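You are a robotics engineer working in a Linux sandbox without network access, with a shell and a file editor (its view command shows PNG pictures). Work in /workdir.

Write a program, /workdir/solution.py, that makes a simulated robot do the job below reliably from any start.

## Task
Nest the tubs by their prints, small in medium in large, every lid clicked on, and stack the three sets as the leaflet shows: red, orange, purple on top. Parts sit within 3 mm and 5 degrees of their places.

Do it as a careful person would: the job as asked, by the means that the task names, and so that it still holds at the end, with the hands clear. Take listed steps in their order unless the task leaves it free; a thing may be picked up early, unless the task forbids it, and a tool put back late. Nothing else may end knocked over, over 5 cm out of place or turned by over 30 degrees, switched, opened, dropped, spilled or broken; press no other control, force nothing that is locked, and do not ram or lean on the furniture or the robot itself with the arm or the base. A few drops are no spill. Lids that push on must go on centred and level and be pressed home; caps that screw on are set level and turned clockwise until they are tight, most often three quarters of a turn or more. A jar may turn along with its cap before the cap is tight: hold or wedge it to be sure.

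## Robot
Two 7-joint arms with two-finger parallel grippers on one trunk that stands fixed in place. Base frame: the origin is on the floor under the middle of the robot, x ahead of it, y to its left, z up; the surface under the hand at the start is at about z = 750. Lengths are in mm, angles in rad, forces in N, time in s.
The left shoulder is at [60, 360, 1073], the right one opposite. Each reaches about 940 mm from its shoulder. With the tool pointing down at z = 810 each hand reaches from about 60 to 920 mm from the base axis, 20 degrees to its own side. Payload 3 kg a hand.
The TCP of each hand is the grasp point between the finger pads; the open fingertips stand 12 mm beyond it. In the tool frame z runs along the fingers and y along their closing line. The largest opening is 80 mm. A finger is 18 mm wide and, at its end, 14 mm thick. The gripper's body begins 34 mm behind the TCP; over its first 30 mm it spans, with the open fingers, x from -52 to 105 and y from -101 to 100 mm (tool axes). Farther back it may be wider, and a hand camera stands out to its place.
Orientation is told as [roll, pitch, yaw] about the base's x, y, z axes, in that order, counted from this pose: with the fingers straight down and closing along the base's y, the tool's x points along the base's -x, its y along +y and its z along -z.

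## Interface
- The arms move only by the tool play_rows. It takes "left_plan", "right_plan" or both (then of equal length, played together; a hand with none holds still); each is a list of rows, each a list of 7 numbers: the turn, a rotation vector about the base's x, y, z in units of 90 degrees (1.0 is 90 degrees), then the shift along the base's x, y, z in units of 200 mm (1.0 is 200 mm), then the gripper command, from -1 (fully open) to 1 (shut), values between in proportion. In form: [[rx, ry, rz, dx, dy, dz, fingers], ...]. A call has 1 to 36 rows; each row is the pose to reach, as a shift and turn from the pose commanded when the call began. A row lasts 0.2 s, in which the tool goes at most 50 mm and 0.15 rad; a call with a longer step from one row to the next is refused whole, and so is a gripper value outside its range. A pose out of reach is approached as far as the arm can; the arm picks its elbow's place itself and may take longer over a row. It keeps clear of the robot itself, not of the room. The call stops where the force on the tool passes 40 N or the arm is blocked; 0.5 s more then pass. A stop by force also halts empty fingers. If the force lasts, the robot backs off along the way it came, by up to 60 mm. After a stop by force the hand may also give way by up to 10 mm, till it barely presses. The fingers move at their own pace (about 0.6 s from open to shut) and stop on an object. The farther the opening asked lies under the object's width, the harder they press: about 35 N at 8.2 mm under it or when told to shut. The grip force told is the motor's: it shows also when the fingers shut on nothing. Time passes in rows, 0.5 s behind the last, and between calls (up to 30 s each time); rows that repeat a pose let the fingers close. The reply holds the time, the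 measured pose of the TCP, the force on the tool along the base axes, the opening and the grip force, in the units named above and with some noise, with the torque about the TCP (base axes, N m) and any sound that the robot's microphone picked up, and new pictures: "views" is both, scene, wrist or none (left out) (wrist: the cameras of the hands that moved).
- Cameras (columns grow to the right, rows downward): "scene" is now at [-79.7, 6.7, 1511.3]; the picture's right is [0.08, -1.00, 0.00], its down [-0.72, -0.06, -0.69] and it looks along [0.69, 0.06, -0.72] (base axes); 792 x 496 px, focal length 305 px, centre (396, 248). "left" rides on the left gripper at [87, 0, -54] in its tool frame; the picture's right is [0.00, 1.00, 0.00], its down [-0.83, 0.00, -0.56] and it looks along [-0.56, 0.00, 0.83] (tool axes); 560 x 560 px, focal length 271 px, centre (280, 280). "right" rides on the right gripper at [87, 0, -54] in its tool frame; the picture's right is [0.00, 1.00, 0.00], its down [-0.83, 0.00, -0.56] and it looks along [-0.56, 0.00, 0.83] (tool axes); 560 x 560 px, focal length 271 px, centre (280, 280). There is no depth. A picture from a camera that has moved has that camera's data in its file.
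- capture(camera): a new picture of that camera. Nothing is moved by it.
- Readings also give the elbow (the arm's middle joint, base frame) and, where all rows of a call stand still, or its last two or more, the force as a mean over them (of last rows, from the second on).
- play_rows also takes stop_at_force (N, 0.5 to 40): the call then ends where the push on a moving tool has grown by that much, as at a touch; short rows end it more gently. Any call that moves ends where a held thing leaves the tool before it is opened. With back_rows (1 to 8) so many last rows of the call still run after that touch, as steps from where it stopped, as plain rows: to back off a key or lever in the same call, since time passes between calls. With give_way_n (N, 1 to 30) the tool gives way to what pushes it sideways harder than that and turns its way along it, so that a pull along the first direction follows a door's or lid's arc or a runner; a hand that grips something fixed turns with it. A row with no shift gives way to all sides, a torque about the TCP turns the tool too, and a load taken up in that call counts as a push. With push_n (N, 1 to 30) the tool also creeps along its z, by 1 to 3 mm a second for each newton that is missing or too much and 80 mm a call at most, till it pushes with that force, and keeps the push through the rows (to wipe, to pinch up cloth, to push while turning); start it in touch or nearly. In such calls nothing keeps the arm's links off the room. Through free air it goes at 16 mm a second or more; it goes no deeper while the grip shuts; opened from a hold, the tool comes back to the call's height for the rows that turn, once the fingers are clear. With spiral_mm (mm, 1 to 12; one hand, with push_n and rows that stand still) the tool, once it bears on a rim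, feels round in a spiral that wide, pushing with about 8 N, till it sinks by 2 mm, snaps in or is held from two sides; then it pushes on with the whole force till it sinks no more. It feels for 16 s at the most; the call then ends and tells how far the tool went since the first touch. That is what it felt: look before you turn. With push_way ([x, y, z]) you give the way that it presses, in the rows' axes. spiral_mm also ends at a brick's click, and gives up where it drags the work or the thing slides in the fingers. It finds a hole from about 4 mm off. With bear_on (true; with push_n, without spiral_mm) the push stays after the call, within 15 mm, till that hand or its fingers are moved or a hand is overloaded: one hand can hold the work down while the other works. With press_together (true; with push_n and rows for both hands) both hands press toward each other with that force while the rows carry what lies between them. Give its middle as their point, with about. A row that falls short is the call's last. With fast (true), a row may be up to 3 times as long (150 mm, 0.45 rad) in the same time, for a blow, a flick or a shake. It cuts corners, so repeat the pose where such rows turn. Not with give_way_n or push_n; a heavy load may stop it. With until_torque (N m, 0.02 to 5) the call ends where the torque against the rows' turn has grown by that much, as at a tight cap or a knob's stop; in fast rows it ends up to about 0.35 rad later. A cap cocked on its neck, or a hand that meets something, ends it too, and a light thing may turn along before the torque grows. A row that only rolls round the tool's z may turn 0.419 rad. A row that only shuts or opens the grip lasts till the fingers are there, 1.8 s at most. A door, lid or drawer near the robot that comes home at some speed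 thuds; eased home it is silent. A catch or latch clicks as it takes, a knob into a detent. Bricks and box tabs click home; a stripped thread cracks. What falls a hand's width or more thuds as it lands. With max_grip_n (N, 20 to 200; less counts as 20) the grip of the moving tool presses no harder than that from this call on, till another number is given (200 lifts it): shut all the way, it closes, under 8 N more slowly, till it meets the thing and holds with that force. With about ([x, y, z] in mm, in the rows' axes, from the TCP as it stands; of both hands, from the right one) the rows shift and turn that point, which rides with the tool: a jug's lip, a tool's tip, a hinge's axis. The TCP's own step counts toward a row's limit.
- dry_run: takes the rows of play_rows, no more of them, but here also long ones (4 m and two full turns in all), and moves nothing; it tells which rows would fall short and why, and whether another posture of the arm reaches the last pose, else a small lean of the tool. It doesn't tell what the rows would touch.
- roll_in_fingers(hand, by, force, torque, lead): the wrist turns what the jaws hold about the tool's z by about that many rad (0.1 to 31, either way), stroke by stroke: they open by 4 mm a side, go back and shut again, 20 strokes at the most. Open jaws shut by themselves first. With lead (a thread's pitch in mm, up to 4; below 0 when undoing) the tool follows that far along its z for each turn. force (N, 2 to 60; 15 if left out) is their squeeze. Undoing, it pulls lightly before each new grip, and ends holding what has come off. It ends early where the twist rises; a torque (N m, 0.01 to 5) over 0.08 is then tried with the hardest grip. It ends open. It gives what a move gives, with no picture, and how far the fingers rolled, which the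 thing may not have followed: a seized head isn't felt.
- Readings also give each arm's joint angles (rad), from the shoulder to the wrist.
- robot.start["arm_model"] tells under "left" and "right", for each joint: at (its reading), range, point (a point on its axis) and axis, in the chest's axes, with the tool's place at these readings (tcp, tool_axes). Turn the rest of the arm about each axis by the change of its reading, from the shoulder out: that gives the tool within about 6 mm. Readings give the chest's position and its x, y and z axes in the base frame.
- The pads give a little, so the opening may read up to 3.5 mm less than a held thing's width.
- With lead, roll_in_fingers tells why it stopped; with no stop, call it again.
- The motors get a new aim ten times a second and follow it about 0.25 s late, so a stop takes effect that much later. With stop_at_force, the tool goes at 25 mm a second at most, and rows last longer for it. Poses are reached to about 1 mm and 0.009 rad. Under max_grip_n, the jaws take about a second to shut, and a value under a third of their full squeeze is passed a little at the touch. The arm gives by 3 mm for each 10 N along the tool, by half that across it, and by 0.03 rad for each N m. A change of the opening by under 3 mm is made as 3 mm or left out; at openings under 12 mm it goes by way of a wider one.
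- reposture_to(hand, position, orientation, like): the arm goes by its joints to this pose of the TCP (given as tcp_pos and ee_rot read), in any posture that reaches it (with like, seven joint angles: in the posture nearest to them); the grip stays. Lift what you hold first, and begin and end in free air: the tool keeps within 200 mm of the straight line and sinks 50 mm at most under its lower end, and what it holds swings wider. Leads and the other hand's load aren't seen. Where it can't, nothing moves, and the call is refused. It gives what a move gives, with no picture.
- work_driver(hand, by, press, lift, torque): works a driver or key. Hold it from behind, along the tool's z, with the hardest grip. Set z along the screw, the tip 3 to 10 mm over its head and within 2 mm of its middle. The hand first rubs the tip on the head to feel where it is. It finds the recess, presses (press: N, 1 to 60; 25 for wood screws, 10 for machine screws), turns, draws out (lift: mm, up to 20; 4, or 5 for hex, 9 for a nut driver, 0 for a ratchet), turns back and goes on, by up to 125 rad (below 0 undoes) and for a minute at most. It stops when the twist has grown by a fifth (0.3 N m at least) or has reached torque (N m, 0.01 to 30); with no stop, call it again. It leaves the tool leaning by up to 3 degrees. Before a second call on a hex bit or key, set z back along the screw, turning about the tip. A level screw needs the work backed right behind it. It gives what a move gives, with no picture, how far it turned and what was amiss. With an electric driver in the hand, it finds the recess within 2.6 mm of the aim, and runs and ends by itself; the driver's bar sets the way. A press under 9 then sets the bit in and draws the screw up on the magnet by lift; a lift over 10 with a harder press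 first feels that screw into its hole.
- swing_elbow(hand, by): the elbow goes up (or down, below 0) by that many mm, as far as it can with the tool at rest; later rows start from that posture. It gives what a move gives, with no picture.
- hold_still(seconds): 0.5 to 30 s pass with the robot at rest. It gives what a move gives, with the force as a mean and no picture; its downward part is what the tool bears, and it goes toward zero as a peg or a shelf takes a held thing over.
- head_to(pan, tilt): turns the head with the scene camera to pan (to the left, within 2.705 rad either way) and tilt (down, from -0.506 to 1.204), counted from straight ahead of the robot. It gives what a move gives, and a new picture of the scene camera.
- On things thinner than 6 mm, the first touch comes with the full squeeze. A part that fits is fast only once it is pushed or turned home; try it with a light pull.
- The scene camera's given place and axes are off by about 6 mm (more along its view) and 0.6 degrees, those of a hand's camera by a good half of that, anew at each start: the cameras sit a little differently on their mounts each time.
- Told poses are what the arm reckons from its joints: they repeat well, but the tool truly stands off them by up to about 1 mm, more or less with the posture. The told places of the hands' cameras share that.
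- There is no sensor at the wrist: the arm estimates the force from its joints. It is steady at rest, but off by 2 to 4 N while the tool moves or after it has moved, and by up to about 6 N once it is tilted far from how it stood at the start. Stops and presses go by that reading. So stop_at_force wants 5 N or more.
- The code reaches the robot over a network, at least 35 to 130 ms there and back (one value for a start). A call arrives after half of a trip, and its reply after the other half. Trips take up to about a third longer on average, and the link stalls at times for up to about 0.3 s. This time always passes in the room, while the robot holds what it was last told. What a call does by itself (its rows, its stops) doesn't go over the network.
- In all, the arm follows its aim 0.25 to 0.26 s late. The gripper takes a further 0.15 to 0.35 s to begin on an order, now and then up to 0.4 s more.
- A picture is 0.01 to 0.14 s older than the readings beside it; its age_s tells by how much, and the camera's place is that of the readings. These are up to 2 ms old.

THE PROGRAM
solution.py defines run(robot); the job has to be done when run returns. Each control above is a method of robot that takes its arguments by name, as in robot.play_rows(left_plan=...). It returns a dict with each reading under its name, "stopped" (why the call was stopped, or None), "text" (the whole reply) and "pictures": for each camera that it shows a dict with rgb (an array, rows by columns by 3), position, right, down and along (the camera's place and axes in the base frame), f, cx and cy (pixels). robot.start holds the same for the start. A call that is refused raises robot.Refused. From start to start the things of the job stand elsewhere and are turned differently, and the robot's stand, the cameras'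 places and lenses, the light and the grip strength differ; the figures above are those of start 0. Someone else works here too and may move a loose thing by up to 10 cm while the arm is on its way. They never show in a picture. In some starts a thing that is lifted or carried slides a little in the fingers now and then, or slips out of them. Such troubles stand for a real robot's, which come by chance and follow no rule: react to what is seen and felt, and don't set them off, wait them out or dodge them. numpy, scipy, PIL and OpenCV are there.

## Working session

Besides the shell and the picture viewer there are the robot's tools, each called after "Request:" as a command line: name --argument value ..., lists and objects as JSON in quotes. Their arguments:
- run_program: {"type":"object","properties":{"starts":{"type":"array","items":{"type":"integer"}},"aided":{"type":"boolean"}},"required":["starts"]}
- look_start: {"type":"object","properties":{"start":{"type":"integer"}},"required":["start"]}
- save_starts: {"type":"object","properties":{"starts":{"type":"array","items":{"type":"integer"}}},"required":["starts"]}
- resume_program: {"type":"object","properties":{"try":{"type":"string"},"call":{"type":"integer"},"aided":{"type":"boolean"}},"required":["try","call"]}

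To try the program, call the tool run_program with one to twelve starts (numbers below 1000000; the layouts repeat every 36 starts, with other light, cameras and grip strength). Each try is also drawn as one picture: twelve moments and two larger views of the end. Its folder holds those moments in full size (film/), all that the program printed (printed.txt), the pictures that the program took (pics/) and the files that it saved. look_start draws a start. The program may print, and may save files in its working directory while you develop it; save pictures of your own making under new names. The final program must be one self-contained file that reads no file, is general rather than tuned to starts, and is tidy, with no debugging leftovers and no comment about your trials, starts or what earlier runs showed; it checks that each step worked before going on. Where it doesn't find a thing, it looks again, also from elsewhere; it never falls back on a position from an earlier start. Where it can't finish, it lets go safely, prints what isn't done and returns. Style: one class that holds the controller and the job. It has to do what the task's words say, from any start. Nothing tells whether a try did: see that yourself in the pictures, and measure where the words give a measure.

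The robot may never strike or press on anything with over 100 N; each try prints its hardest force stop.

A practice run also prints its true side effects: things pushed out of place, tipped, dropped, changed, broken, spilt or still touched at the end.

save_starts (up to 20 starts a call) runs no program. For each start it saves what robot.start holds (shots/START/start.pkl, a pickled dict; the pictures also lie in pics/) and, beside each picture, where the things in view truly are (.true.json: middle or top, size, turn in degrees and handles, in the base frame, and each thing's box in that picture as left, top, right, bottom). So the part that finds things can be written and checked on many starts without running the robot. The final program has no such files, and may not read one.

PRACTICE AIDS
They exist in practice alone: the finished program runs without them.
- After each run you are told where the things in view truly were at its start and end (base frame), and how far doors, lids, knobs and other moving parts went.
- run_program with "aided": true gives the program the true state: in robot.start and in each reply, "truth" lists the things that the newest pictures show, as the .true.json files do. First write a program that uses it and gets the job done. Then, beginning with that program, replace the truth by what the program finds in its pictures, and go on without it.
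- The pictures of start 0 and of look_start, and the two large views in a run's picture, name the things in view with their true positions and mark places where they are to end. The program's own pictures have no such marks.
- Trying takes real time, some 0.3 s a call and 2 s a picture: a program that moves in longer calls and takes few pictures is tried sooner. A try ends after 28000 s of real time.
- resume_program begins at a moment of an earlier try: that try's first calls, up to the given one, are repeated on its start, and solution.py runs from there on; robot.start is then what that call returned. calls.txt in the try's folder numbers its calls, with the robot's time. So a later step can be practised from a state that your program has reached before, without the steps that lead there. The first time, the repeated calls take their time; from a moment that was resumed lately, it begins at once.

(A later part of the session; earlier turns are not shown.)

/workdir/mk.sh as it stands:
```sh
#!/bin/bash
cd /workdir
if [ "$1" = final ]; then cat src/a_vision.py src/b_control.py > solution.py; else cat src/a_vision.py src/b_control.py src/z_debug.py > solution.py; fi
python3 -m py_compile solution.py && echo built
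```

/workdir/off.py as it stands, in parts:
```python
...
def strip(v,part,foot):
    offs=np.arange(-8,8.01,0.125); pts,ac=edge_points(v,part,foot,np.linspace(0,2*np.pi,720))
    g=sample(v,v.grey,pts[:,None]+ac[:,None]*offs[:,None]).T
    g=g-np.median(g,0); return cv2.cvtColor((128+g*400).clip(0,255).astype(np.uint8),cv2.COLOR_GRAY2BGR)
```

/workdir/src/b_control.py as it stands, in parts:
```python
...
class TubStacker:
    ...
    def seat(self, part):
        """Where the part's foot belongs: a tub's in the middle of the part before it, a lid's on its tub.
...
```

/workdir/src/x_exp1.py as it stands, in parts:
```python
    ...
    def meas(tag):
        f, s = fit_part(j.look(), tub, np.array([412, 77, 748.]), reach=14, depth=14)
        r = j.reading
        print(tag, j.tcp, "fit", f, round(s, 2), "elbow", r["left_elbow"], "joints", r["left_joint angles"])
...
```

```bash
cd /workdir && cp solution.py solution_v036_clean.py && ./mk.sh && for d in runs/035_*; do echo $d; grep -A22 '^twist_in' $d/log.txt | grep -E '^twist_in|#' | cut -c1-110 | head -0; grep 'SUM large .* tub' $d/log.txt | cut -c1-150; done
```

```text
built
runs/035_start100
SUM large orange tub left seen rest -3.6  to seat [ 0.3  -0.32  0.  ] to base [-0.83  0.23] base z 750.6 t 390.9
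SUM large purple tub right seen rest -3.5  to seat [0.04 0.11 0.  ] to base [-1.83 -0.16] base z 750.4 t 642.1
runs/035_start101
SUM large orange tub left seen rest -2.9  to seat [ 0.13 -0.14  0.  ] to base [0.14 0.13] base z 750.3 t 368.1
SUM large purple tub right seen rest -3.4  to seat [-0.04 -0.04  0.  ] to base [-0.53  0.51] base z 750.0 t 668.7
runs/035_start102
SUM large orange tub left seen rest -3.9  to seat [0.03 0.03 0.  ] to base [-0.08  0.66] base z 750.2 t 411.2
SUM large purple tub right seen rest -2.8  to seat [ 0.3  -0.39  0.  ] to base [ 0.51 -0.73] base z 750.5 t 697.8
runs/035_start103
SUM large orange tub left seen rest -4.0  to seat [ 0.3 -0.2  0. ] to base [-0.08  0.03] base z 750.3 t 405.2
SUM large purple tub right seen rest -3.3  to seat [-0.07 -0.09  0.  ] to base [-0.16 -0.48] base z 750.4 t 680.8
runs/035_start104
SUM large orange tub left seen rest -5.5  to seat [ 0.1  -0.21  0.  ] to base [ 0.29 -0.47] base z 750.3 t 395.9
SUM large purple tub right seen rest -4.9  to seat [ 0.12 -0.18  0.  ] to base [-0.54  0.16] base z 750.3 t 675.3
runs/035_start105
SUM large orange tub left seen rest -4.1  to seat [ 0.26 -0.03  0.  ] to base [-0.32 -0.02] base z 750.5 t 466.4
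SUM large purple tub right seen rest -2.7  to seat [ 0.23 -0.3   0.  ] to base [-1.24  1.1 ] base z 750.5 t 728.9
runs/035_start106
SUM large orange tub left seen rest -3.0  to seat [ 0.14 -0.08  0.  ] to base [-0.47 -1.16] base z 750.6 t 386.3
SUM large purple tub right seen rest -2.4  to seat [ 0.08 -0.37  0.  ] to base [-0.59 -1.44] base z 750.0 t 643.2
runs/035_start107
SUM large orange tub left seen rest -3.5  to seat [0.25 0.24 0.  ] to base [-0.22 -0.3 ] base z 750.3 t 406.6
SUM large purple tub right seen rest -3.5  to seat [ 0.05 -0.05  0.  ] to base [-0.86 -0.37] base z 750.3 t 654.3
runs/035_start42
SUM large orange tub left seen rest -3.3  to seat [ 0.18 -0.07  0.  ] to base [-0.65  0.02] base z 750.0 t 394.9
SUM large purple tub right seen rest -3.8  to seat [-0.02 -0.36  0.  ] to base [-0.56 -0.27] base z 749.9 t 655.3
runs/035_start82
SUM large orange tub left seen rest -4.4  to seat [ 0.66 -0.02  0.  ] to base [0.25 0.43] base z 750.5 t 363.4
SUM large purple tub right seen rest -3.1  to seat [-0.05  0.37  0.  ] to base [-1.    1.41] base z 750.2 t 625.9
runs/035_start88
SUM large orange tub left seen rest -3.7  to seat [ 0.16 -0.19  0.  ] to base [-0.81  1.18] base z 751.2 t 375.7
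SUM large purple tub right seen rest -2.1  to seat [-0.28  0.03  0.  ] to base [-1.22  1.75] base z 749.9 t 666.0
runs/035_start99
SUM large orange tub left seen rest -2.6  to seat [ 0.25 -0.5   0.  ] to base [-0.58  0.25] base z 750.5 t 417.4
SUM large purple tub right seen rest -2.8  to seat [-0.26 -0.43  0.  ] to base [-1.24 -0.1 ] base z 750.5 t 678.7
```

Request:
run_program --starts '[5043]' --aided true

```text
start 5043: the program ran to its end; ended at 910 s after 709 calls; force stops 0; side effects: none; picture: runs/037_start5043/film.png
truly, at the start (base frame, mm): large printed tub middle [827.0, -77.0, 784.0], turned 71.0 degrees; medium printed tub middle [738.0, 74.0, 778.0], turned -96.0 degrees; small printed tub middle [594.0, 224.0, 772.0], turned -123.0 degrees; large orange print tub middle [753.0, 510.0, 789.0], turned -90.0 degrees; medium orange print tub middle [669.0, 368.0, 783.0], turned -90.0 degrees; small orange print tub middle [522.0, 526.0, 777.0], turned -90.0 degrees; large grape print tub middle [745.0, -422.0, 789.0], turned -92.0 degrees; medium grape print tub middle [665.0, -277.0, 783.0], turned -92.0 degrees; small grape print tub middle [514.0, -432.0, 777.0], turned -92.0 degrees; large lid middle [746.0, 219.0, 755.0], turned -95.0 degrees; medium lid middle [653.0, -122.0, 755.0], turned -96.0 degrees; small lid middle [605.0, 26.0, 755.0], turned -99.0 degrees; large orange lid middle [544.0, 381.0, 760.0], turned -90.0 degrees; medium orange lid middle [629.0, 517.0, 760.0], turned -90.0 degrees; small orange lid middle [772.0, 366.0, 760.0], turned -90.0 degrees; large purple lid middle [540.0, -287.0, 760.0], turned -92.0 degrees
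truly, at the end (base frame, mm): large printed tub middle [416.0, -70.0, 784.0], turned 73.0 degrees; medium printed tub middle [415.0, -70.0, 781.0], turned -96.0 degrees; small printed tub middle [415.0, -69.0, 778.0], turned -105.0 degrees; large orange print tub middle [416.0, -70.0, 850.0], turned -147.0 degrees; medium orange print tub middle [416.0, -68.0, 847.0], turned -93.0 degrees; large grape print tub middle [416.0, -70.0, 917.0], turned -37.0 degrees; medium grape print tub middle [416.0, -71.0, 914.0], turned -92.0 degrees; small grape print tub middle [415.0, -71.0, 911.0], turned -2.0 degrees; large lid middle [416.0, -70.0, 816.0], turned -113.0 degrees; large orange lid middle [416.0, -70.0, 882.0], turned -90.0 degrees; large purple lid middle [416.0, -70.0, 948.0], turned -91.0 degrees; medium purple lid middle [416.0, -71.0, 939.0], turned -2.0 degrees; small purple lid middle [415.0, -71.0, 930.0], turned -92.0 degrees; porridge oats box middle [582.0, -590.0, 857.0], turned -63.0 degrees; kitchen scale tare button middle [334.0, 617.0, 769.0], slid to -0.0 (shut 0.0, open 2.0); kitchen scale middle [420.0, 672.0, 759.0], turned -90.0 degrees
truly, parts that move: kitchen scale tare button slides from 0 (shut) to 2 (open) mm: -0 at the start, -0 to -0 on the way, -0 at the end
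The medium red tub is in place, 0.8 mm from its seat.
The small red tub is in place, 0.9 mm from its seat.
The small red lid is in place, 0.8 mm from its seat.
The medium red lid is in place, 0.9 mm from its seat.
The large red lid is in place, 0.0 mm from its seat.
The large orange tub is in place, 0.8 mm from its seat.
The medium orange tub is in place, 0.3 mm from its seat.
The small orange tub is in place, 0.8 mm from its seat.
The small orange lid is in place, 0.5 mm from its seat.
The medium orange lid is in place, 0.6 mm from its seat.
The large orange lid is in place, 0.0 mm from its seat.
The large purple tub is in place, 0.4 mm from its seat.
The medium purple tub is in place, 0.2 mm from its seat.
The small purple tub is in place, 0.9 mm from its seat.
The small purple lid is in place, 0.9 mm from its seat.
The medium purple lid is in place, 0.4 mm from its seat.
The large purple lid is in place, 0.0 mm from its seat.
All three sets are nested, closed and stacked.
calls 709 time 910.3 cpu 24
```

```bash
cd /workdir && awk '/^add large orange tub/,/^add medium orange tub/' runs/037_start5043/log.txt | cut -c1-200; cat src/y_resume.py; sed -n 255,325p runs/036_start5043/calls.txt | tr '\n' ';'
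```

```text
add large orange tub
pick large orange tub
grasp_turn large orange tub
  grasp_turn => [ 0.  0. 54.]
  #257 t=338 l [754.5, 511.8, 960.4] [0.007, 0.007, 0.942] F[0.7, 1.0, 0.2] w63.2 0.1 q[ 0.3   0.74 -0.69]  
  #258 t=338 l [754.4, 512.1, 930.1] [0.009, 0.007, 0.942] F[-0.3, -0.4, 1.4] w63.2 0.1 q[ 0.29  0.77 -0.67]  
  #259 capture pic65
     fit large orange tub from [754.73 512.49 752.5 ] -> [752.77 511.25 754.75] 1.0 ('TRUE', [753.0, 510.0], [755.0, 823.0], 0)
  #260 t=340 l [752.8, 511.1, 867.3] [0.009, 0.009, 0.944] F[-0.7, 0.7, 0.5] w63.2 0.0 q[ 0.26  0.85 -0.62]  
  #261 t=342 l [752.0, 511.7, 844.9] [0.007, 0.007, 0.944] F[0.8, -0.1, 1.9] w63.2 0.0 q[ 0.25  0.88 -0.6 ]  
  #262 capture pic66
     fit large orange tub from [752.77 511.25 754.75] -> [753.44 511.3  754.75] 0.91 ('TRUE', [753.0, 510.0], [755.0, 823.0], 0)
  #263 t=344 l [752.7, 511.5, 819.4] [0.007, 0.007, 0.944] F[-0.1, 0.6, 2.7] w63.2 0.0 q[ 0.23  0.92 -0.58]  
  #264 t=346 l [752.8, 511.6, 819.5] [0.009, 0.007, 0.944] F[0.0, 0.6, 2.6] w78.4 0.0 q[ 0.23  0.92 -0.58]  
  #265 capture pic67
  #266 t=347 l [752.5, 511.9, 847.1] [0.005, 0.005, 0.944] F[-0.3, 0.7, 0.2] w78.4 0.1 q[ 0.26  0.88 -0.62]  
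still_held
  #267 capture pic68
     likeness large orange tub 0.67
  still_held => True
     hang [ -0.6   -0.   -64.75]
  pick => None
bring large orange tub
find_stack large red lid 
  #268 t=349 l [752.7, 512.3, 1055.7] [0.005, 0.005, 0.944] F[0.5, -0.9, -0.2] w78.4 0.0 q[ 0.3   0.65 -0.74]  
  #269 t=352 l [495.2, -67.4, 1055.8] [0.007, 0.003, 0.007] F[1.8, 0.9, 0.8] w78.4 0.0 q[ 1.15  0.22 -0.4 ]  
  #270 capture pic69
     fit large red lid from [415.99 -67.99 811.41] -> [415.97 -68.11 809.42] 1.0 ('TRUE', [416.0, -68.0], [811.0, 820.0], 0)
  find_stack => 
  #271 t=354 l [415.3, -67.6, 1055.0] [0.004, 0.004, 0.009] F[1.0, -0.7, 0.1] w78.4 0.0 q[ 1.22  0.04 -0.34]  
       TRUTH rLt(416,-68,784|68 t0 y72) rMt(415,-69,781|56 t0 y-96) rSt(415,-67,778|44 t0 y-106) rSl(415,-67,798|9 t0 y-100) rMl(415,-69,807|9 t0 y-42) rLl(416,-68,816|9 t0 y-113) oLt(415,-67,1024|69 
  #272 t=355 l [415.7, -67.2, 898.2] [0.004, 0.006, 0.009] F[-0.4, 0.5, 0.7] w78.4 0.0 q[ 1.22  0.29 -0.34]  
       TRUTH rLt(416,-68,784|68 t0 y72) rMt(415,-69,781|56 t0 y-96) rSt(415,-67,778|44 t0 y-106) rSl(415,-67,798|9 t0 y-100) rMl(415,-69,807|9 t0 y-42) rLl(416,-68,816|9 t0 y-113) oLt(415,-67,868|70 t
still_held
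  #273 capture pic70
       TRUTH rLt(416,-68,784|68 t0 y72) rMt(415,-69,781|56 t0 y-96) rSt(415,-67,778|44 t0 y-106) rSl(415,-67,798|9 t0 y-100) rMl(415,-69,807|9 t0 y-42) rLl(416,-68,816|9 t0 y-113) oLt(415,-68,867|69 t
     likeness large orange tub 0.59
  still_held => True
     hang [ -0.6   -0.   -64.75]
set_down large orange tub
  #274 t=356 l [416.3, -67.7, 890.3] [0.005, 0.005, 0.0] F[-1.3, 0.7, 1.0] w78.4 0.1 q[ 1.22  0.31 -0.34]  
       TRUTH rLt(416,-68,784|68 t0 y72) rMt(415,-69,781|56 t0 y-96) rSt(415,-67,778|44 t0 y-106) rSl(415,-67,798|9 t0 y-100) rMl(415,-69,807|9 t0 y-42) rLl(416,-68,816|9 t0 y-113) oLt(416,-68,860|69 t
  #275 t=359 l [416.7, -68.0, 881.5] [0.005, 0.005, 0.0] F[0.4, 0.8, 2.6] w78.4 0.1 q[ 1.21  0.33 -0.33]  stopped in row 9 (left hand): the force on the tool changed by as much
       TRUTH rLt(416,-68,784|68 t0 y72) rMt(415,-69,781|56 t0 y-96) rSt(415,-67,778|44 t0 y-106) rSl(415,-67,798|9 t0 y-100) rMl(415,-69,807|9 t0 y-42) rLl(416,-68,816|9 t0 y-113) oLt(416,-68,851|69 t
  set_down => True
     landed [0.21 0.13 0.04]
make_fast large orange tub
twist_in
  #276 t=360 l [416.8, -68.2, 881.4] [0.003, 0.003, 0.0] F[-0.3, 2.1, 7.0] w78.4 0.0 q[ 1.21  0.33 -0.33]  
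       TRUTH rLt(416,-68,784|68 t0 y72) rMt(415,-69,781|56 t0 y-96) rSt(415,-68,778|44 t0 y-106) rSl(415,-68,798|9 t0 y-100) rMl(415,-69,807|9 t0 y-42) rLl(416,-68,816|9 t0 y-113) oLt(416,-68,851|70 t
  #277 t=361 l [416.7, -68.3, 881.0] [0.002, 0.004, 0.0] F[-0.5, 1.3, 10.0] w78.4 0.0 q[ 1.21  0.33 -0.33]  
       TRUTH rLt(416,-68,784|68 t0 y72) rMt(415,-69,781|56 t0 y-96) rSt(415,-68,778|44 t0 y-106) rSl(415,-68,798|9 t0 y-100) rMl(415,-69,807|9 t0 y-42) rLl(416,-68,816|9 t0 y-113) oLt(416,-68,851|70 t
  #278 t=362 l [416.4, -68.5, 880.6] [0.0, 0.002, 0.0] F[0.7, 1.2, 11.7] w78.1 0.0 q[ 1.21  0.33 -0.33]  
       TRUTH rLt(416,-68,784|68 t0 y72) rMt(415,-69,781|56 t0 y-96) rSt(415,-68,778|44 t0 y-106) rSl(415,-68,798|9 t0 y-100) rMl(415,-69,807|9 t0 y-42) rLl(416,-68,816|9 t0 y-113) oLt(416,-69,851|70 t
  #279 t=364 l [417.0, -68.7, 879.7] [-0.006, 0.002, 0.0] F[-1.0, 2.0, 13.8] w78.1 0.0 q[ 1.2   0.33 -0.33]  
       TRUTH rLt(416,-68,784|68 t0 y72) rMt(415,-69,781|56 t0 y-96) rSt(415,-68,778|44 t0 y-106) rSl(415,-68,798|9 t0 y-100) rMl(415,-69,807|9 t0 y-42) rLl(416,-68,816|11 t0 y-113) oLt(416,-69,851|68 
  #280 t=364 l [416.9, -69.0, 879.5] [-0.007, -0.003, 0.138] F[-0.2, 0.7, 12.3] w77.8 0.0 q[ 1.22  0.34 -0.34]  
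       TRUTH rLt(416,-69,784|68 t0 y80) rMt(415,-70,781|56 t0 y-88) rSt(415,-69,778|44 t0 y-98) rSl(415,-69,798|9 t0 y-92) rMl(415,-70,807|9 t0 y-35) rLl(416,-69,816|9 t0 y-106) oLt(416,-69,851|68 t0 
  #281 t=366 l [416.7, -69.0, 879.3] [-0.007, -0.005, 0.141] F[0.4, 1.6, 16.7] w77.8 0.1 q[ 1.23  0.34 -0.34]  
       TRUTH rLt(416,-69,784|68 t0 y80) rMt(415,-70,781|56 t0 y-88) rSt(415,-69,778|44 t0 y-98) rSl(415,-69,797|9 t0 y-92) rMl(415,-70,806|9 t0 y-34) rLl(416,-69,815|9 t0 y-106) oLt(416,-69,851|69 t0 
  #282 t=367 l [417.7, -69.4, 879.4] [-0.009, -0.009, -0.129] F[1.7, 0.5, 17.5] w77.8 0.1 q[ 1.17  0.33 -0.29]  
       TRUTH rLt(417,-69,784|68 t0 y65) rMt(416,-70,781|56 t0 y-104) rSt(416,-69,778|44 t0 y-113) rSl(416,-69,797|9 t0 y-108) rMl(416,-70,806|9 t0 y-50) rLl(417,-69,815|9 t0 y-121) oLt(417,-70,851|70 
  #283 t=368 l [417.7, -69.2, 879.4] [-0.009, -0.004, 0.14] F[-0.6, 1.7, 16.5] w77.8 0.0 q[ 1.21  0.33 -0.33]  
       TRUTH rLt(416,-69,784|68 t0 y80) rMt(416,-70,781|56 t0 y-89) rSt(416,-69,778|44 t0 y-98) rSl(416,-69,797|9 t0 y-92) rMl(416,-70,806|9 t0 y-35) rLl(417,-69,815|9 t0 y-106) oLt(417,-69,851|70 t0 
  #284 t=369 l [417.5, -69.4, 879.4] [-0.014, -0.01, -0.133] F[1.2, -1.4, 15.9] w77.8 0.0 q[ 1.16  0.33 -0.28]  
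       TRUTH rLt(417,-69,784|68 t0 y64) rMt(416,-70,781|56 t0 y-104) rSt(416,-69,778|44 t0 y-114) rSl(416,-69,797|9 t0 y-108) rMl(416,-70,806|9 t0 y-50) rLl(417,-69,815|9 t0 y-121) oLt(417,-70,851|70 
  #285 t=370 l [417.4, -69.3, 879.4] [-0.011, -0.004, 0.138] F[0.6, 1.2, 16.3] w77.8 0.2 q[ 1.2   0.33 -0.32]  
       TRUTH rLt(416,-69,784|68 t0 y80) rMt(416,-70,781|56 t0 y-89) rSt(416,-69,778|44 t0 y-98) rSl(416,-69,797|9 t0 y-93) rMl(416,-70,806|9 t0 y-35) rLl(416,-69,815|9 t0 y-106) oLt(417,-69,851|70 t0 
  #286 t=370 l [417.8, -69.2, 879.4] [-0.012, -0.005, 0.012] F[1.6, 0.2, 15.5] w77.8 0.1 q[ 1.17  0.33 -0.29]  
       TRUTH rLt(417,-69,784|68 t0 y72) rMt(416,-70,781|56 t0 y-96) rSt(416,-69,778|44 t0 y-106) rSl(416,-69,797|9 t0 y-100) rMl(416,-70,806|9 t0 y-42) rLl(417,-69,815|9 t0 y-113) oLt(417,-69,851|70 t
  #287 t=372 l [416.1, -68.1, 879.9] [-0.004, 0.0, 0.007] F[1.3, -0.9, 0.7] w78.1 0.1 q[ 1.17  0.33 -0.29]  
       TRUTH rLt(415,-68,784|68 t0 y72) rMt(415,-69,781|56 t0 y-96) rSt(414,-67,778|44 t0 y-106) rSl(414,-67,798|9 t0 y-100) rMl(415,-69,807|9 t0 y-42) rLl(415,-68,816|9 t0 y-113) oLt(415,-68,851|68 t
  twist_in => None
  make_fast => True
     landed [-0.39  0.03 -1.56]
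  bring => True
leave large orange tub
  #288 t=373 l [416.1, -68.1, 879.9] [-0.004, 0.0, 0.007] F[1.0, -0.6, 0.2] w74.1 0.1 q[ 1.17  0.33 -0.29]  
       TRUTH rLt(415,-69,784|68 t0 y73) rMt(415,-69,781|56 t0 y-96) rSt(414,-68,778|44 t0 y-106) rSl(414,-68,798|9 t0 y-100) rMl(415,-69,807|9 t0 y-42) rLl(415,-69,816|9 t0 y-113) oLt(415,-69,851|69 t
  #289 t=374 l [416.0, -68.0, 882.3] [-0.004, 0.0, 0.007] F[1.0, -0.8, -1.4] w74.1 0.1 q[ 1.17  0.32 -0.29]  
  #290 t=376 l [416.0, -68.0, 882.3] [-0.004, 0.0, 0.007] F[1.0, -0.8, -1.4] w70.1 0.0 q[ 1.17  0.32 -0.29]  
  #291 t=377 l [416.3, -67.6, 903.1] [-0.004, 0.0, 0.007] F[0.3, -0.5, -0.9] w70.1 0.0 q[ 1.18  0.28 -0.3 ]  
  leave => None
true_up large orange tub
inspect large orange tub
find_stack large red lid 
  #292 t=379 l [416.4, -68.8, 1023.9] [-0.004, 0.002, 0.007] F[0.5, 1.3, 0.6] w70.1 0.1 q[ 1.18  0.08 -0.3 ]  
  #293 t=380 l [470.1, -68.2, 1024.1] [-0.003, 0.002, 0.005] F[-0.8, 0.9, 2.1] w70.1 0.0 q[ 1.19  0.19 -0.4 ]  
  #294 capture pic71
     fit large red lid from [415.89 -68.13 811.41] -> [415.24 -68.76 810.31] 0.96 ('TRUE', [415.0, -69.0], [811.0, 820.0], 0)
  find_stack => 
     fit large orange tub from [414.71 -68.74 816.71] -> [415.73 -69.09 817.18] 1.0 ('TRUE', [415.0, -69.0], [817.0, 886.0], 0)
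  inspect => True
SUM large orange tub left seen rest -1.6  to seat [ 0.73 -0.32  0.  ] to base [-0.78  0.11] base z 750.6 t 379.9
  true_up => True
  add => None
add medium orange tub

def _resume(robot, mounts, loose, base_xy, done, hand, opening):
    global _SPY
    _SPY = _Spy(robot)
    r0 = _SPY.hold_still(seconds=0.5) if False else robot.hold_still(seconds=0.5)
    j = TubStacker(_SPY); j.reading = r0
    j.aim = {h: j.pose(h) for h in SIDES}
    _SPY.start = {"left_joint angles": [0.106, -0.03, 0.042, 2.217, 0.002, 0.956, 0.148], "right_joint angles": [0.34, -0.101, 0.091, 2.306, 0.01, 0.935, 0.424]}
    j.mount = {h: np.array(m) for h, m in mounts.items()}
    j.hand = hand; j.opening[hand] = opening
    for p, (n, xy) in zip(j.steps, loose):
        p.foot = np.array([*xy, 752.5])
    j.loose = list(j.steps)
    corners = [hull_points(part, part.foot)[:, :2] for part in j.loose]
    j.area = ConvexHull(np.vstack(corners + list(SHOULDERS.values()))).equations
    for p in j.steps[:done]:
        p.clicked = p.kind == "lid"
        p.foot = j.seat(p) if j.stack else np.array([*base_xy, TABLE])
        j.loose.remove(p); j.stack.append(p)
    return j
_M020 = {"left": [0.0025487032521021562, 0.005523790819268015, -0.007831410995533342, 6.780815887864882, -3.2688431092230714, -5.376131393738526],
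         "right": [0.002692808660862562, -0.0011291370105936949, 0.006156542947929712, -4.211633103636997, -0.8571952526687134, -0.5366976603984065]}
_L020 = [('large red tub', [892.0, 79.0]), ('medium red tub', [721.0, 231.0]), ('small red tub', [582.0, 321.0]), ('small red lid', [602.0, 162.0]), ('medium red lid', [658.0, 33.0]), ('large red lid', [729.0, 375.0]), ('large orange tub', [769.0, 656.0]), ('medium orange tub', [685.0, 514.0]), ('small orange tub', [539.0, 673.0]), ('small orange lid', [788.0, 513.0]), ('medium orange lid', [646.0, 664.0]), ('large orange lid', [560.0, 527.0]), ('large purple tub', [740.0, -238.0]), ('medium purple tub', [653.0, -104.0]), ('small purple tub', [508.0, -262.0]), ('small purple lid', [756.0, -99.0]), ('medium purple lid', [615.0, -250.0]), ('large purple lid', [528.0, -121.0])]
255 337.7 s capture;256 341.2 s play_rows;257 342.2 s play_rows;258 342.3 s capture;259 343.6 s play_rows;260 345.2 s play_rows;261 345.3 s capture;262 347.2 s play_rows;263 348.8 s play_rows;264 348.9 s capture;265 350.4 s play_rows;266 350.5 s capture;267 352.1 s play_rows;268 355.6 s play_rows;269 355.7 s capture;270 356.8 s play_rows;271 358.2 s play_rows;272 358.4 s capture;273 359.4 s play_rows;274 361.9 s play_rows;275 362.9 s play_rows;276 364.2 s play_rows;277 365.4 s play_rows;278 366.6 s play_rows;279 367.9 s play_rows;280 368.7 s play_rows;281 369.7 s play_rows;282 371.0 s play_rows;283 372.0 s play_rows;284 373.0 s play_rows;285 374.3 s play_rows;286 375.2 s play_rows;287 376.4 s play_rows;288 377.9 s play_rows;289 378.9 s play_rows;290 380.4 s play_rows;291 381.6 s play_rows;292 382.8 s play_rows;293 384.6 s play_rows;294 384.8 s capture;295 387.7 s play_rows;296 388.9 s play_rows;297 389.1 s capture;298 390.1 s play_rows;299 391.8 s play_rows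;300 391.9 s capture;301 393.8 s play_rows;302 395.4 s play_rows;303 395.5 s capture;304 396.8 s play_rows;305 396.9 s capture;306 398.6 s play_rows;307 402.0 s play_rows;308 402.1 s capture;309 403.9 s play_rows;310 405.4 s play_rows;311 405.5 s capture;312 408.9 s play_rows;313 411.7 s play_rows;314 413.1 s play_rows;315 414.1 s play_rows;316 415.6 s play_rows;317 416.8 s play_rows;318 418.1 s play_rows;319 419.9 s play_rows;320 420.0 s capture;321 424.0 s play_rows;322 425.3 s play_rows;323 425.4 s capture;324 427.2 s play_rows;325 428.9 s play_rows;
```

```bash
cd /workdir && cat > lean.py <<'E'
import re,sys,glob,os
for d in sys.argv[1:]:
    if not os.path.exists(d+'/log.txt'): continue
    last={}; out=[]; tw=None
    for l in open(d+'/log.txt'):
        if 'TRUTH' in l:
            for m in re.findall(r'(\w{3})\((-?\d+),(-?\d+),(-?\d+)\|(\d+) t(\d+) y(-?\d+)',l): last[m[0]]=tuple(map(int,m[1:]))
            if tw is not None: tw.append(last['rLt'][5])
        if l.startswith('twist_in'): tw=[]
        if 'twist_in =>' in l:
            out.append('turn%d'%((max(tw)-min(tw)) if tw else -1)); tw=None
        m=re.match(r'\s+fit large (orange|purple) tub from \[(.*?)\] -> \[(.*?)\]',l)
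        if m: fit=[float(b)-float(a) for a,b in zip(m[2].split(),m[3].split())]
        m=re.match(r'SUM large (orange|purple) tub \w+ seen rest (\S+)\s+to seat \[(.*?)\]',l)
        if m:
            k=m[1][0]+'Lt'
            if k in last: out.append('%s rest%s seat[%s] dz%.1f z%d h%d'%(k,m[2],','.join('%.1f'%float(x) for x in m[3].split()[:2]),fit[2],last[k][2],last[k][3]))
    if 'pLl' in last:
        B=last['rLt']
        print(d[5:],' '.join(out),'| END',' '.join('%s(%d,%d,%d|%d)'%(k,last[k][0]-B[0],last[k][1]-B[1],last[k][2],last[k][3]) for k in ('oLt','pLt','pLl','pMt','pSt') if k in last))
E
python3 lean.py runs/02[4-9]* runs/03*
```

```text
024_start22 turn16 oLt rest-2.9 seat[0.4,-0.2] dz0.2 z850 h69 turn15 pLt rest-3.2 seat[0.1,-0.4] dz0.7 z917 h69 | END oLt(0,0,850|68) pLt(0,0,917|70) pLl(-1,0,948|11) pMt(-1,0,914|57) pSt(-2,-2,911|45)
025_start37 turn16 oLt rest-2.8 seat[0.2,0.3] dz0.1 z850 h69 turn15 pLt rest-2.3 seat[-0.0,-0.0] dz0.4 z917 h68 | END oLt(0,0,850|68) pLt(0,0,917|69) pLl(0,0,948|11) pMt(-1,-1,914|57) pSt(-1,-2,911|45)
025_start50 turn16 oLt rest-3.3 seat[0.1,0.2] dz-0.1 z850 h68 turn14 pLt rest-3.7 seat[-0.0,-0.1] dz0.8 z917 h69 | END oLt(0,0,850|69) pLt(0,0,917|69) pLl(0,0,948|11) pMt(1,-1,914|57) pSt(1,-1,911|44)
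025_start59 turn15 oLt rest-1.5 seat[0.7,0.1] dz-0.1 z851 h69 turn15 pLt rest-4.1 seat[-0.1,-0.2] dz0.5 z917 h69 | END oLt(0,1,850|68) pLt(0,0,917|69) pLl(0,0,948|11) pMt(0,-1,914|57) pSt(-1,0,911|45)
028_start38 turn15 oLt rest-3.9 seat[0.2,-0.1] dz0.1 z850 h68 turn15 pLt rest-2.8 seat[0.2,-0.1] dz0.7 z917 h68 | END oLt(0,0,850|69) pLt(0,0,917|70) pLl(0,1,949|11) pMt(1,0,914|57) pSt(0,0,911|45)
028_start39 turn16 oLt rest-1.4 seat[0.9,-0.5] dz1.7 z851 h72 turn20 pLt rest-4.6 seat[-1.1,0.3] dz-0.8 z917 h70 | END oLt(0,0,850|69) pLt(0,1,917|68) pLl(0,1,948|9) pMt(-1,0,914|56) pSt(-2,-1,911|44)
028_start40 turn16 oLt rest-2.3 seat[0.5,-0.1] dz0.4 z850 h69 turn15 pLt rest-2.3 seat[-0.3,-0.1] dz0.9 z917 h69 | END oLt(0,0,850|68) pLt(0,0,917|68) pLl(0,0,948|9) pMt(0,0,914|56) pSt(0,-1,911|44)
028_start41 turn15 oLt rest-2.4 seat[0.2,0.2] dz-0.1 z850 h68 turn15 pLt rest-2.5 seat[-0.1,-0.0] dz0.3 z917 h69 | END oLt(0,0,850|68) pLt(0,1,917|69) pLl(0,1,948|10) pMt(0,0,914|57) pSt(1,0,911|44)
028_start43 turn16 oLt rest-3.6 seat[0.3,0.0] dz0.2 z850 h68 turn15 pLt rest-3.1 seat[-0.1,-0.1] dz0.5 z917 h69 | END oLt(0,0,850|68) pLt(0,0,917|69) pLl(1,0,948|10) pMt(0,0,914|56) pSt(0,-2,911|44)
028_start44 turn15 oLt rest-0.6 seat[0.3,-0.0] dz0.7 z851 h69 turn14 pLt rest-3.0 seat[-0.1,0.1] dz0.6 z917 h68 | END oLt(0,0,850|68) pLt(0,0,917|68) pLl(0,0,948|10) pMt(1,0,914|56) pSt(1,0,911|44)
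028_start45 turn352 oLt rest-1.9 seat[0.3,-0.2] dz0.8 z851 h68 turn356 pLt rest-2.5 seat[0.1,-0.2] dz1.0 z917 h68 | END oLt(0,0,850|68) pLt(0,0,917|69) pLl(0,0,948|11) pMt(0,-1,914|57) pSt(0,-2,911|45)
028_start54 turn15 oLt rest-2.6 seat[1.1,-0.1] dz-0.1 z850 h69 turn15 pLt rest-1.7 seat[0.1,-0.8] dz1.1 z917 h69 | END oLt(0,0,850|69) pLt(1,0,917|69) pLl(1,0,948|10) pMt(1,0,914|57) pSt(1,-1,911|45)
028_start55 turn15 oLt rest-2.6 seat[0.6,-0.3] dz0.4 z850 h68 turn12 pLt rest-2.4 seat[0.1,-0.1] dz0.6 z917 h69 | END oLt(0,0,850|69) pLt(1,1,917|69) pLl(1,1,948|11) pMt(1,-1,914|57) pSt(1,0,911|45)
028_start60 turn15 oLt rest-1.5 seat[0.5,-0.1] dz0.9 z851 h68 turn15 pLt rest-3.6 seat[0.5,-0.2] dz1.0 z917 h68 | END oLt(0,0,850|68) pLt(0,0,917|68) pLl(0,0,948|11) pMt(0,0,914|57) pSt(0,-2,911|44)
028_start66 turn354 oLt rest-3.8 seat[0.3,-0.4] dz0.2 z850 h69 turn353 pLt rest-4.0 seat[-0.0,0.1] dz0.4 z917 h69 | END oLt(0,0,850|68) pLt(0,0,917|69) pLl(0,0,948|11) pMt(0,1,914|57) pSt(1,0,911|45)
032_start38 turn17 oLt rest-4.2 seat[0.3,0.1] dz0.4 z850 h69 turn16 pLt rest-2.2 seat[0.2,-0.2] dz0.7 z917 h69 | END oLt(0,0,850|68) pLt(1,0,917|69) pLl(1,0,948|10) pMt(1,0,914|56) pSt(1,0,911|44)
032_start54 turn15 oLt rest-3.9 seat[0.4,0.1] dz-0.4 z850 h69 turn16 pLt rest-1.9 seat[-0.1,-0.1] dz1.5 z917 h69 | END oLt(0,0,850|69) pLt(0,0,917|68) pLl(0,0,948|11) pMt(1,-1,914|56) pSt(0,0,911|44)
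032_start72 turn16 oLt rest-4.3 seat[0.2,-0.2] dz-0.0 z850 h68 turn14 pLt rest-3.7 seat[-0.1,-0.3] dz0.3 z917 h68 | END oLt(0,1,850|69) pLt(1,1,916|69) pLl(1,1,948|10) pMt(1,0,913|56) pSt(1,0,910|44)
032_start73 turn15 oLt rest-3.1 seat[0.3,0.2] dz0.2 z850 h69 turn15 pLt rest-3.6 seat[0.1,-0.1] dz-0.2 z917 h69 | END oLt(0,0,850|68) pLt(0,0,917|69) pLl(0,0,948|10) pMt(0,0,914|56) pSt(0,0,911|44)
032_start82 turn16 oLt rest-2.7 seat[0.3,0.0] dz0.7 z850 h68 turn16 pLt rest-2.8 seat[-0.0,0.3] dz0.1 z916 h68 | END oLt(0,0,850|68) pLt(0,0,916|68) pLl(0,-1,948|10) pMt(0,0,913|56) pSt(-1,-1,910|44)
032_start83 turn17 oLt rest-3.2 seat[0.3,0.1] dz0.5 z850 h69 turn15 pLt rest-2.0 seat[0.5,-0.1] dz0.5 z917 h69 | END oLt(0,0,850|69) pLt(1,-1,917|69) pLl(1,-1,948|11) pMt(1,-1,914|57) pSt(1,-2,911|45)
032_start84 turn15 oLt rest-2.5 seat[0.2,-0.4] dz0.4 z850 h68 turn15 pLt rest-3.1 seat[0.0,-0.6] dz0.3 z917 h69 | END oLt(0,0,850|68) pLt(0,0,917|68) pLl(0,0,948|9) pMt(0,0,914|56) pSt(1,1,911|44)
032_start85 turn353 oLt rest-4.4 seat[0.1,-0.6] dz0.1 z850 h68 turn359 pLt rest-3.8 seat[0.2,-0.4] dz0.6 z917 h68 | END oLt(0,0,850|68) pLt(0,0,917|69) pLl(0,0,948|11) pMt(-1,0,914|57) pSt(0,-1,911|44)
032_start87 turn16 oLt rest-3.6 seat[0.1,0.1] dz0.1 z850 h68 turn15 pLt rest-3.2 seat[0.4,-0.6] dz0.6 z917 h70 | END oLt(0,0,850|68) pLt(0,0,917|68) pLl(0,0,948|9) pMt(1,-1,914|56) pSt(1,-1,911|44)
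032_start89 turn15 oLt rest-3.0 seat[0.2,-0.1] dz0.2 z850 h68 turn16 pLt rest-1.4 seat[-0.2,-0.1] dz0.6 z917 h68 | END oLt(0,0,850|68) pLt(0,0,917|69) pLl(0,0,948|11) pMt(0,-1,914|57) pSt(-1,-2,911|44)
035_start100 turn15 oLt rest-3.6 seat[0.3,-0.3] dz0.0 z850 h69 turn16 pLt rest-3.5 seat[0.0,0.1] dz0.2 z917 h68 | END oLt(0,0,850|68) pLt(0,0,917|68) pLl(0,0,948|9) pMt(0,-1,914|56) pSt(1,-2,911|44)
035_start101 turn16 oLt rest-2.9 seat[0.1,-0.1] dz-0.1 z850 h68 turn14 pLt rest-3.4 seat[-0.0,-0.0] dz0.7 z917 h68 | END oLt(0,0,850|68) pLt(0,0,917|68) pLl(0,0,948|10) pMt(0,0,914|56) pSt(1,-1,911|44)
035_start102 turn355 oLt rest-3.9 seat[0.0,0.0] dz0.2 z850 h68 turn353 pLt rest-2.8 seat[0.3,-0.4] dz0.0 z917 h69 | END oLt(0,0,850|68) pLt(0,0,917|68) pLl(0,0,948|10) pMt(0,-1,914|56) pSt(0,0,911|44)
035_start103 turn15 oLt rest-4.0 seat[0.3,-0.2] dz-0.3 z850 h69 turn15 pLt rest-3.3 seat[-0.1,-0.1] dz-0.4 z917 h69 | END oLt(0,0,850|68) pLt(0,0,917|68) pLl(0,0,948|9) pMt(0,0,914|56) pSt(0,0,911|44)
035_start104 turn15 oLt rest-5.5 seat[0.1,-0.2] dz-0.2 z850 h68 turn15 pLt rest-4.9 seat[0.1,-0.2] dz0.1 z917 h68 | END oLt(0,0,850|69) pLt(0,0,917|68) pLl(0,0,948|9) pMt(-1,0,914|56) pSt(0,0,911|44)
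035_start105 turn16 oLt rest-4.1 seat[0.3,-0.0] dz-0.6 z850 h69 turn15 pLt rest-2.7 seat[0.2,-0.3] dz-0.1 z917 h69 | END oLt(0,0,850|68) pLt(0,0,917|69) pLl(0,0,948|10) pMt(1,0,914|57) pSt(2,-1,911|44)
035_start106 turn360 oLt rest-3.0 seat[0.1,-0.1] dz-0.3 z850 h69 turn354 pLt rest-2.4 seat[0.1,-0.4] dz0.7 z917 h68 | END oLt(0,0,850|68) pLt(0,0,917|68) pLl(0,0,948|10) pMt(0,-1,914|56) pSt(0,-1,911|44)
035_start107 turn17 oLt rest-3.5 seat[0.2,0.2] dz-0.1 z850 h69 turn16 pLt rest-3.5 seat[0.1,-0.1] dz0.2 z917 h68 | END oLt(0,0,850|68) pLt(0,0,917|68) pLl(0,0,948|9) pMt(0,0,914|56) pSt(0,-1,911|44)
035_start42 turn16 oLt rest-3.3 seat[0.2,-0.1] dz-0.0 z850 h68 turn15 pLt rest-3.8 seat[-0.0,-0.4] dz0.5 z917 h69 | END oLt(0,0,850|68) pLt(0,0,917|69) pLl(0,0,948|11) pMt(0,0,914|57) pSt(0,-1,911|44)
035_start82 turn15 oLt rest-4.4 seat[0.7,-0.0] dz-0.4 z850 h68 turn14 pLt rest-3.1 seat[-0.1,0.4] dz0.4 z917 h68 | END oLt(0,0,850|68) pLt(0,0,917|68) pLl(0,0,948|10) pMt(1,-1,914|56) pSt(2,-2,911|44)
035_start88 turn15 oLt rest-3.7 seat[0.2,-0.2] dz-1.5 z850 h69 turn16 pLt rest-2.1 seat[-0.3,0.0] dz0.5 z917 h69 | END oLt(0,0,850|68) pLt(0,0,917|68) pLl(0,0,948|10) pMt(0,-1,914|56) pSt(0,-1,911|44)
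035_start99 turn15 oLt rest-2.6 seat[0.2,-0.5] dz-0.3 z850 h69 turn15 pLt rest-2.8 seat[-0.3,-0.4] dz-0.5 z917 h69 | END oLt(0,0,850|68) pLt(0,0,917|69) pLl(0,0,948|10) pMt(1,-1,914|57) pSt(1,-1,911|44)
037_start5043 turn16 oLt rest-1.6 seat[0.7,-0.3] dz0.5 z851 h69 turn15 pLt rest-4.4 seat[0.1,-0.4] dz-1.0 z917 h69 | END oLt(0,0,850|68) pLt(0,0,917|68) pLl(0,0,948|10) pMt(0,-1,914|56) pSt(-1,-1,911|44)
```

```bash
cd /workdir && cat > bias4.py <<'E'
import re,sys,os,collections,numpy as np
np.set_printoptions(precision=2,suppress=True)
R=collections.defaultdict(list)
for d in sys.argv[1:]:
    if not os.path.exists(d+'/log.txt'): continue
    last={}; rel={}; meas={}; at={}; n=collections.Counter()
    for l in open(d+'/log.txt'):
        if 'TRUTH' in l:
            P={m[0]:np.array(list(map(int,m[1:3]))) for m in re.findall(r'(\w{3})\((-?\d+),(-?\d+),(-?\d+)\|',l)}
            for c in 'rop':
                for a,b in (('St','Mt'),('Mt','Lt'),('St','Lt')):
                    if c+a in P and c+b in P: rel[c,a,b]=P[c+a]-P[c+b]
                for a in ('St','Mt','Lt','Ll'):
                    if c+a in P: rel[c,a,'B']=P[c+a]-P['rLt']
        m=re.match(r'SUM (small|medium) (\w+) lid (\w+) seen .*to seat \[(.*?)\]',l)
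        if m:
            k=(m[2][0],)+(('St','Mt') if m[1]=='small' else ('Mt','Lt'))
            meas[k]=(m[3],np.array(m[4].split()[:2],float)); at[k]=rel.get(k); n[k]+=1
    if ('p','Ll','B') not in rel: continue
    for k,(h,v) in meas.items():
        if at[k] is not None: R[k+(h,)].append(np.r_[v,at[k],rel[k],n[k]])
    for k in rel:
        if k[2]=='B': R[k+('-',)].append(np.r_[0,0,0,0,rel[k],0])
for k in sorted(R):
    a=np.array(R[k]); e=np.hypot(a[:,4],a[:,5])
    print(k,len(a),'meas',a[:,:2].mean(0),a[:,:2].std(0),'true then',a[:,2:4].mean(0),a[:,2:4].std(0),'end',a[:,4:6].mean(0),a[:,4:6].std(0),'max %.1f'%e.max(),'n>2.5:',(e>2.5).sum(),'tries %.2f'%a[:,6].mean())
E
python3 bias4.py runs/028* runs/032* runs/035* runs/037*
```

```text
('o', 'Ll', 'B', '-') 34 meas [0. 0.] [0. 0.] true then [0. 0.] [0. 0.] end [0.03 0.12] [0.17 0.32] max 1.4 n>2.5: 0 tries 0.00
('o', 'Lt', 'B', '-') 34 meas [0. 0.] [0. 0.] true then [0. 0.] [0. 0.] end [0.   0.03] [0.   0.17] max 1.0 n>2.5: 0 tries 0.00
('o', 'Mt', 'B', '-') 34 meas [0. 0.] [0. 0.] true then [0. 0.] [0. 0.] end [0.09 0.24] [0.66 0.91] max 2.2 n>2.5: 0 tries 0.00
('o', 'Mt', 'Lt', 'left') 34 meas [-0.01  0.3 ] [0.43 0.41] true then [0.18 0.26] [0.62 0.7 ] end [0.09 0.21] [0.66 0.9 ] max 2.2 n>2.5: 0 tries 1.29
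('o', 'St', 'B', '-') 34 meas [0. 0.] [0. 0.] true then [0. 0.] [0. 0.] end [0.21 0.47] [1.08 1.17] max 4.1 n>2.5: 3 tries 0.00
('o', 'St', 'Mt', 'left') 34 meas [0.06 0.39] [0.39 0.4 ] true then [0.12 0.35] [0.63 0.48] end [0.12 0.24] [0.8 0.6] max 2.2 n>2.5: 0 tries 1.50
('p', 'Ll', 'B', '-') 34 meas [0. 0.] [0. 0.] true then [0. 0.] [0. 0.] end [0.18 0.09] [0.38 0.45] max 1.4 n>2.5: 0 tries 0.00
('p', 'Lt', 'B', '-') 34 meas [0. 0.] [0. 0.] true then [0. 0.] [0. 0.] end [0.15 0.09] [0.35 0.37] max 1.4 n>2.5: 0 tries 0.00
('p', 'Mt', 'B', '-') 34 meas [0. 0.] [0. 0.] true then [0. 0.] [0. 0.] end [ 0.26 -0.35] [0.61 0.54] max 1.4 n>2.5: 0 tries 0.00
('p', 'Mt', 'Lt', 'right') 34 meas [ 0.1  -0.23] [0.41 0.44] true then [ 0.21 -0.18] [0.63 0.57] end [ 0.12 -0.44] [0.53 0.6 ] max 2.0 n>2.5: 0 tries 1.18
('p', 'St', 'B', '-') 34 meas [0. 0.] [0. 0.] true then [0. 0.] [0. 0.] end [ 0.35 -0.79] [0.84 0.8 ] max 2.8 n>2.5: 1 tries 0.00
('p', 'St', 'Mt', 'right') 34 meas [-0.12 -0.34] [0.45 0.42] true then [-0.03 -0.44] [0.66 0.5 ] end [ 0.09 -0.44] [0.66 0.77] max 2.0 n>2.5: 0 tries 1.65
('r', 'Ll', 'B', '-') 34 meas [0. 0.] [0. 0.] true then [0. 0.] [0. 0.] end [0. 0.] [0. 0.] max 0.0 n>2.5: 0 tries 0.00
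('r', 'Lt', 'B', '-') 34 meas [0. 0.] [0. 0.] true then [0. 0.] [0. 0.] end [0. 0.] [0. 0.] max 0.0 n>2.5: 0 tries 0.00
('r', 'Mt', 'B', '-') 34 meas [0. 0.] [0. 0.] true then [0. 0.] [0. 0.] end [-0.18 -0.09] [0.86 0.89] max 2.2 n>2.5: 0 tries 0.00
('r', 'Mt', 'Lt', 'left') 2 meas [0.14 0.44] [0.09 0.18] true then [0.  0.5] [0.  0.5] end [ 0.  -0.5] [1.  0.5] max 1.4 n>2.5: 0 tries 1.50
('r', 'Mt', 'Lt', 'right') 32 meas [-0.14 -0.17] [0.54 0.42] true then [-0.19 -0.03] [0.73 0.59] end [-0.19 -0.06] [0.85 0.9 ] max 2.2 n>2.5: 0 tries 1.09
('r', 'St', 'B', '-') 34 meas [0. 0.] [0. 0.] true then [0. 0.] [0. 0.] end [ 0.12 -0.03] [0.9  1.01] max 2.8 n>2.5: 1 tries 0.00
('r', 'St', 'Mt', 'left') 27 meas [0.09 0.23] [0.5 0.4] true then [0.15 0.11] [0.65 0.63] end [0.37 0.11] [0.73 0.79] max 2.2 n>2.5: 0 tries 1.67
('r', 'St', 'Mt', 'right') 7 meas [-0.05 -0.07] [0.41 0.49] true then [-0.14 -0.29] [0.83 0.7 ] end [ 0.   -0.14] [0.76 0.35] max 1.4 n>2.5: 0 tries 1.00
```

```bash
cd /workdir && cat > drift2.py <<'E'
import re,sys,os,collections,numpy as np
np.set_printoptions(precision=2,suppress=True)
for d in sys.argv[1:]:
    if not os.path.exists(d+'/log.txt'): continue
    H=collections.defaultdict(list); step=''; call=''; part=''
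    for l in open(d+'/log.txt'):
        if l.startswith('  #'): call=l.split()[0]
        elif l.startswith('add'): part=l.strip()[4:]
        elif re.match(r'^(press_on|centre|leave|twist_in|set_down|set_again)',l): step=l.split()[0]
        if 'TRUTH' in l:
            P={m[0]:np.array(list(map(int,m[1:4]))) for m in re.findall(r'(\w{3})\((-?\d+),(-?\d+),(-?\d+)\|',l)}
            for c in 'rop':
                if c+'St' in P and c+'Mt' in P and abs(P[c+'St'][2]-P[c+'Mt'][2])<5: H[c].append((part,step,call,(P[c+'St']-P['rLt'])[:2],(P[c+'Mt']-P['rLt'])[:2]))
    for c in 'rop':
        if H[c] and np.hypot(*H[c][-1][3])>2.5:
            print(d,c)
            G=collections.OrderedDict()
            for part,step,call,s,m in H[c]: G.setdefault(part,[]).append(np.r_[s,m])
            for k,v in G.items(): print('   %-20s S-B, M-B mean'%k,np.mean(v,0),'last',v[-1])
E
python3 drift2.py runs/028* runs/032* runs/035* runs/037*
```

```text
runs/028_start39 o
   small orange tub     S-B, M-B mean [1. 1. 1. 0.] last [1 1 1 0]
   small orange lid     S-B, M-B mean [ 0.75  1.14  1.54 -0.68] last [ 0  0  1 -1]
   medium orange lid    S-B, M-B mean [ 0.19  0.05  0.95 -0.67] last [-1  1  0  0]
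   large orange lid     S-B, M-B mean [-0.92  0.77 -0.23  0.08] last [-2  1 -1  0]
   large purple tub     S-B, M-B mean [-2.06  0.94 -1.29  0.29] last [-3  1 -2  1]
   medium purple tub    S-B, M-B mean [-3.    1.   -2.33  1.  ] last [-3  1 -3  1]
   small purple tub     S-B, M-B mean [-3.   1.  -2.6  1. ] last [-3  1 -2  1]
   small purple lid     S-B, M-B mean [-3.  1. -2.  1.] last [-3  1 -2  1]
   medium purple lid    S-B, M-B mean [-3.    1.25 -2.    1.  ] last [-3  2 -2  1]
   large purple lid     S-B, M-B mean [-3.  2. -2.  1.] last [-3  2 -2  1]
runs/032_start88 p
   small purple tub     S-B, M-B mean [ 1.5 -1.4  1.   0. ] last [ 2 -1  1  0]
   small purple lid     S-B, M-B mean [ 0.78  1.85  0.7  -1.52] last [-3  1  0 -4]
runs/035_start105 r
   small red tub        S-B, M-B mean [ 2. -1.  1. -1.] last [ 2 -1  1 -1]
   small red lid        S-B, M-B mean [ 2.05 -1.1   1.   -1.  ] last [ 1 -1  1 -1]
   medium red lid       S-B, M-B mean [ 0.87 -0.67  0.93 -0.67] last [1 0 1 0]
   large red lid        S-B, M-B mean [ 1.25 -0.12  1.25  0.  ] last [ 1 -1  1  0]
   large orange tub     S-B, M-B mean [ 1.65 -1.29  1.65 -0.47] last [ 2 -1  2 -1]
   medium orange tub    S-B, M-B mean [ 2. -1.  2. -1.] last [ 2 -1  2 -1]
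   small orange tub     S-B, M-B mean [ 2. -1.  2. -1.] last [ 2 -1  2 -1]
   small orange lid     S-B, M-B mean [ 2.   -1.76  2.   -1.  ] last [ 2 -2  2 -1]
   medium orange lid    S-B, M-B mean [ 2.   -1.25  2.   -0.25] last [ 2 -1  2  0]
   large orange lid     S-B, M-B mean [ 2.  -1.1  2.  -0.4] last [ 2 -2  2 -2]
   large purple tub     S-B, M-B mean [ 2.   -1.71  2.06 -1.12] last [ 2 -1  2 -1]
   medium purple tub    S-B, M-B mean [ 2. -1.  2. -1.] last [ 2 -1  2 -1]
   small purple tub     S-B, M-B mean [ 2. -1.  2. -1.] last [ 2 -1  2 -1]
   small purple lid     S-B, M-B mean [ 2.   -1.88  2.   -1.19] last [ 2 -2  2 -1]
   medium purple lid    S-B, M-B mean [ 2. -2.  2. -1.] last [ 2 -2  2 -1]
   large purple lid     S-B, M-B mean [ 2.08 -1.77  2.08 -1.  ] last [ 2 -2  2 -1]
runs/035_start105 o
   small orange tub     S-B, M-B mean [ 0. -1.  0. -1.] last [ 0 -1  0 -1]
   small orange lid     S-B, M-B mean [ 0.86 -1.1   0.81 -1.  ] last [ 2 -1  1 -1]
   medium orange lid    S-B, M-B mean [ 1.7  -0.75  1.2  -0.75] last [2 0 1 0]
   large orange lid     S-B, M-B mean [ 1.7 -0.7  0.9 -0.7] last [ 1 -2  0 -2]
   large purple tub     S-B, M-B mean [ 1.29 -1.59  0.71 -1.59] last [ 1 -1  1 -1]
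   medium purple tub    S-B, M-B mean [ 1. -1.  1. -1.] last [ 1 -1  1 -1]
   small purple tub     S-B, M-B mean [ 1. -1.  1. -1.] last [ 1 -1  1 -1]
   small purple lid     S-B, M-B mean [ 1.   -1.88  1.   -1.88] last [ 1 -2  1 -2]
   medium purple lid    S-B, M-B mean [ 1.81 -1.94  1.   -1.94] last [ 2 -2  1 -2]
   large purple lid     S-B, M-B mean [ 2.   -1.62  1.   -1.62] last [ 2 -2  1 -2]
runs/035_start82 p
   small purple tub     S-B, M-B mean [ 1.  -0.5  1.  -1. ] last [ 1 -1  1 -1]
   small purple lid     S-B, M-B mean [ 1.25 -1.42  1.   -0.08] last [1 0 1 0]
   medium purple lid    S-B, M-B mean [ 1.5  -0.33  0.83  0.67] last [ 2 -1  1  0]
   large purple lid     S-B, M-B mean [ 1.87 -1.13  0.87 -0.27] last [ 2 -2  1 -1]
runs/037_start5043 o
   small orange tub     S-B, M-B mean [ 0.  -0.5  0.   0. ] last [0 0 0 0]
   small orange lid     S-B, M-B mean [-0.52 -0.1  -0.42 -0.84] last [ 0 -1  0 -1]
   medium orange lid    S-B, M-B mean [-0.42 -0.63 -0.63 -1.37] last [0 1 0 0]
   large orange lid     S-B, M-B mean [0.88 2.81 0.25 1.5 ] last [2 4 1 2]
   large purple tub     S-B, M-B mean [1.17 3.83 0.44 2.11] last [1 3 1 2]
   medium purple tub    S-B, M-B mean [0.8 3.  0.8 2. ] last [1 3 1 2]
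   small purple tub     S-B, M-B mean [0.67 3.   0.67 2.  ] last [0 3 0 2]
   small purple lid     S-B, M-B mean [0.85 3.04 0.   2.  ] last [1 3 0 2]
   medium purple lid    S-B, M-B mean [1.   3.92 0.   2.  ] last [1 4 0 2]
   large purple lid     S-B, M-B mean [1. 4. 0. 2.] last [1 4 0 2]
```

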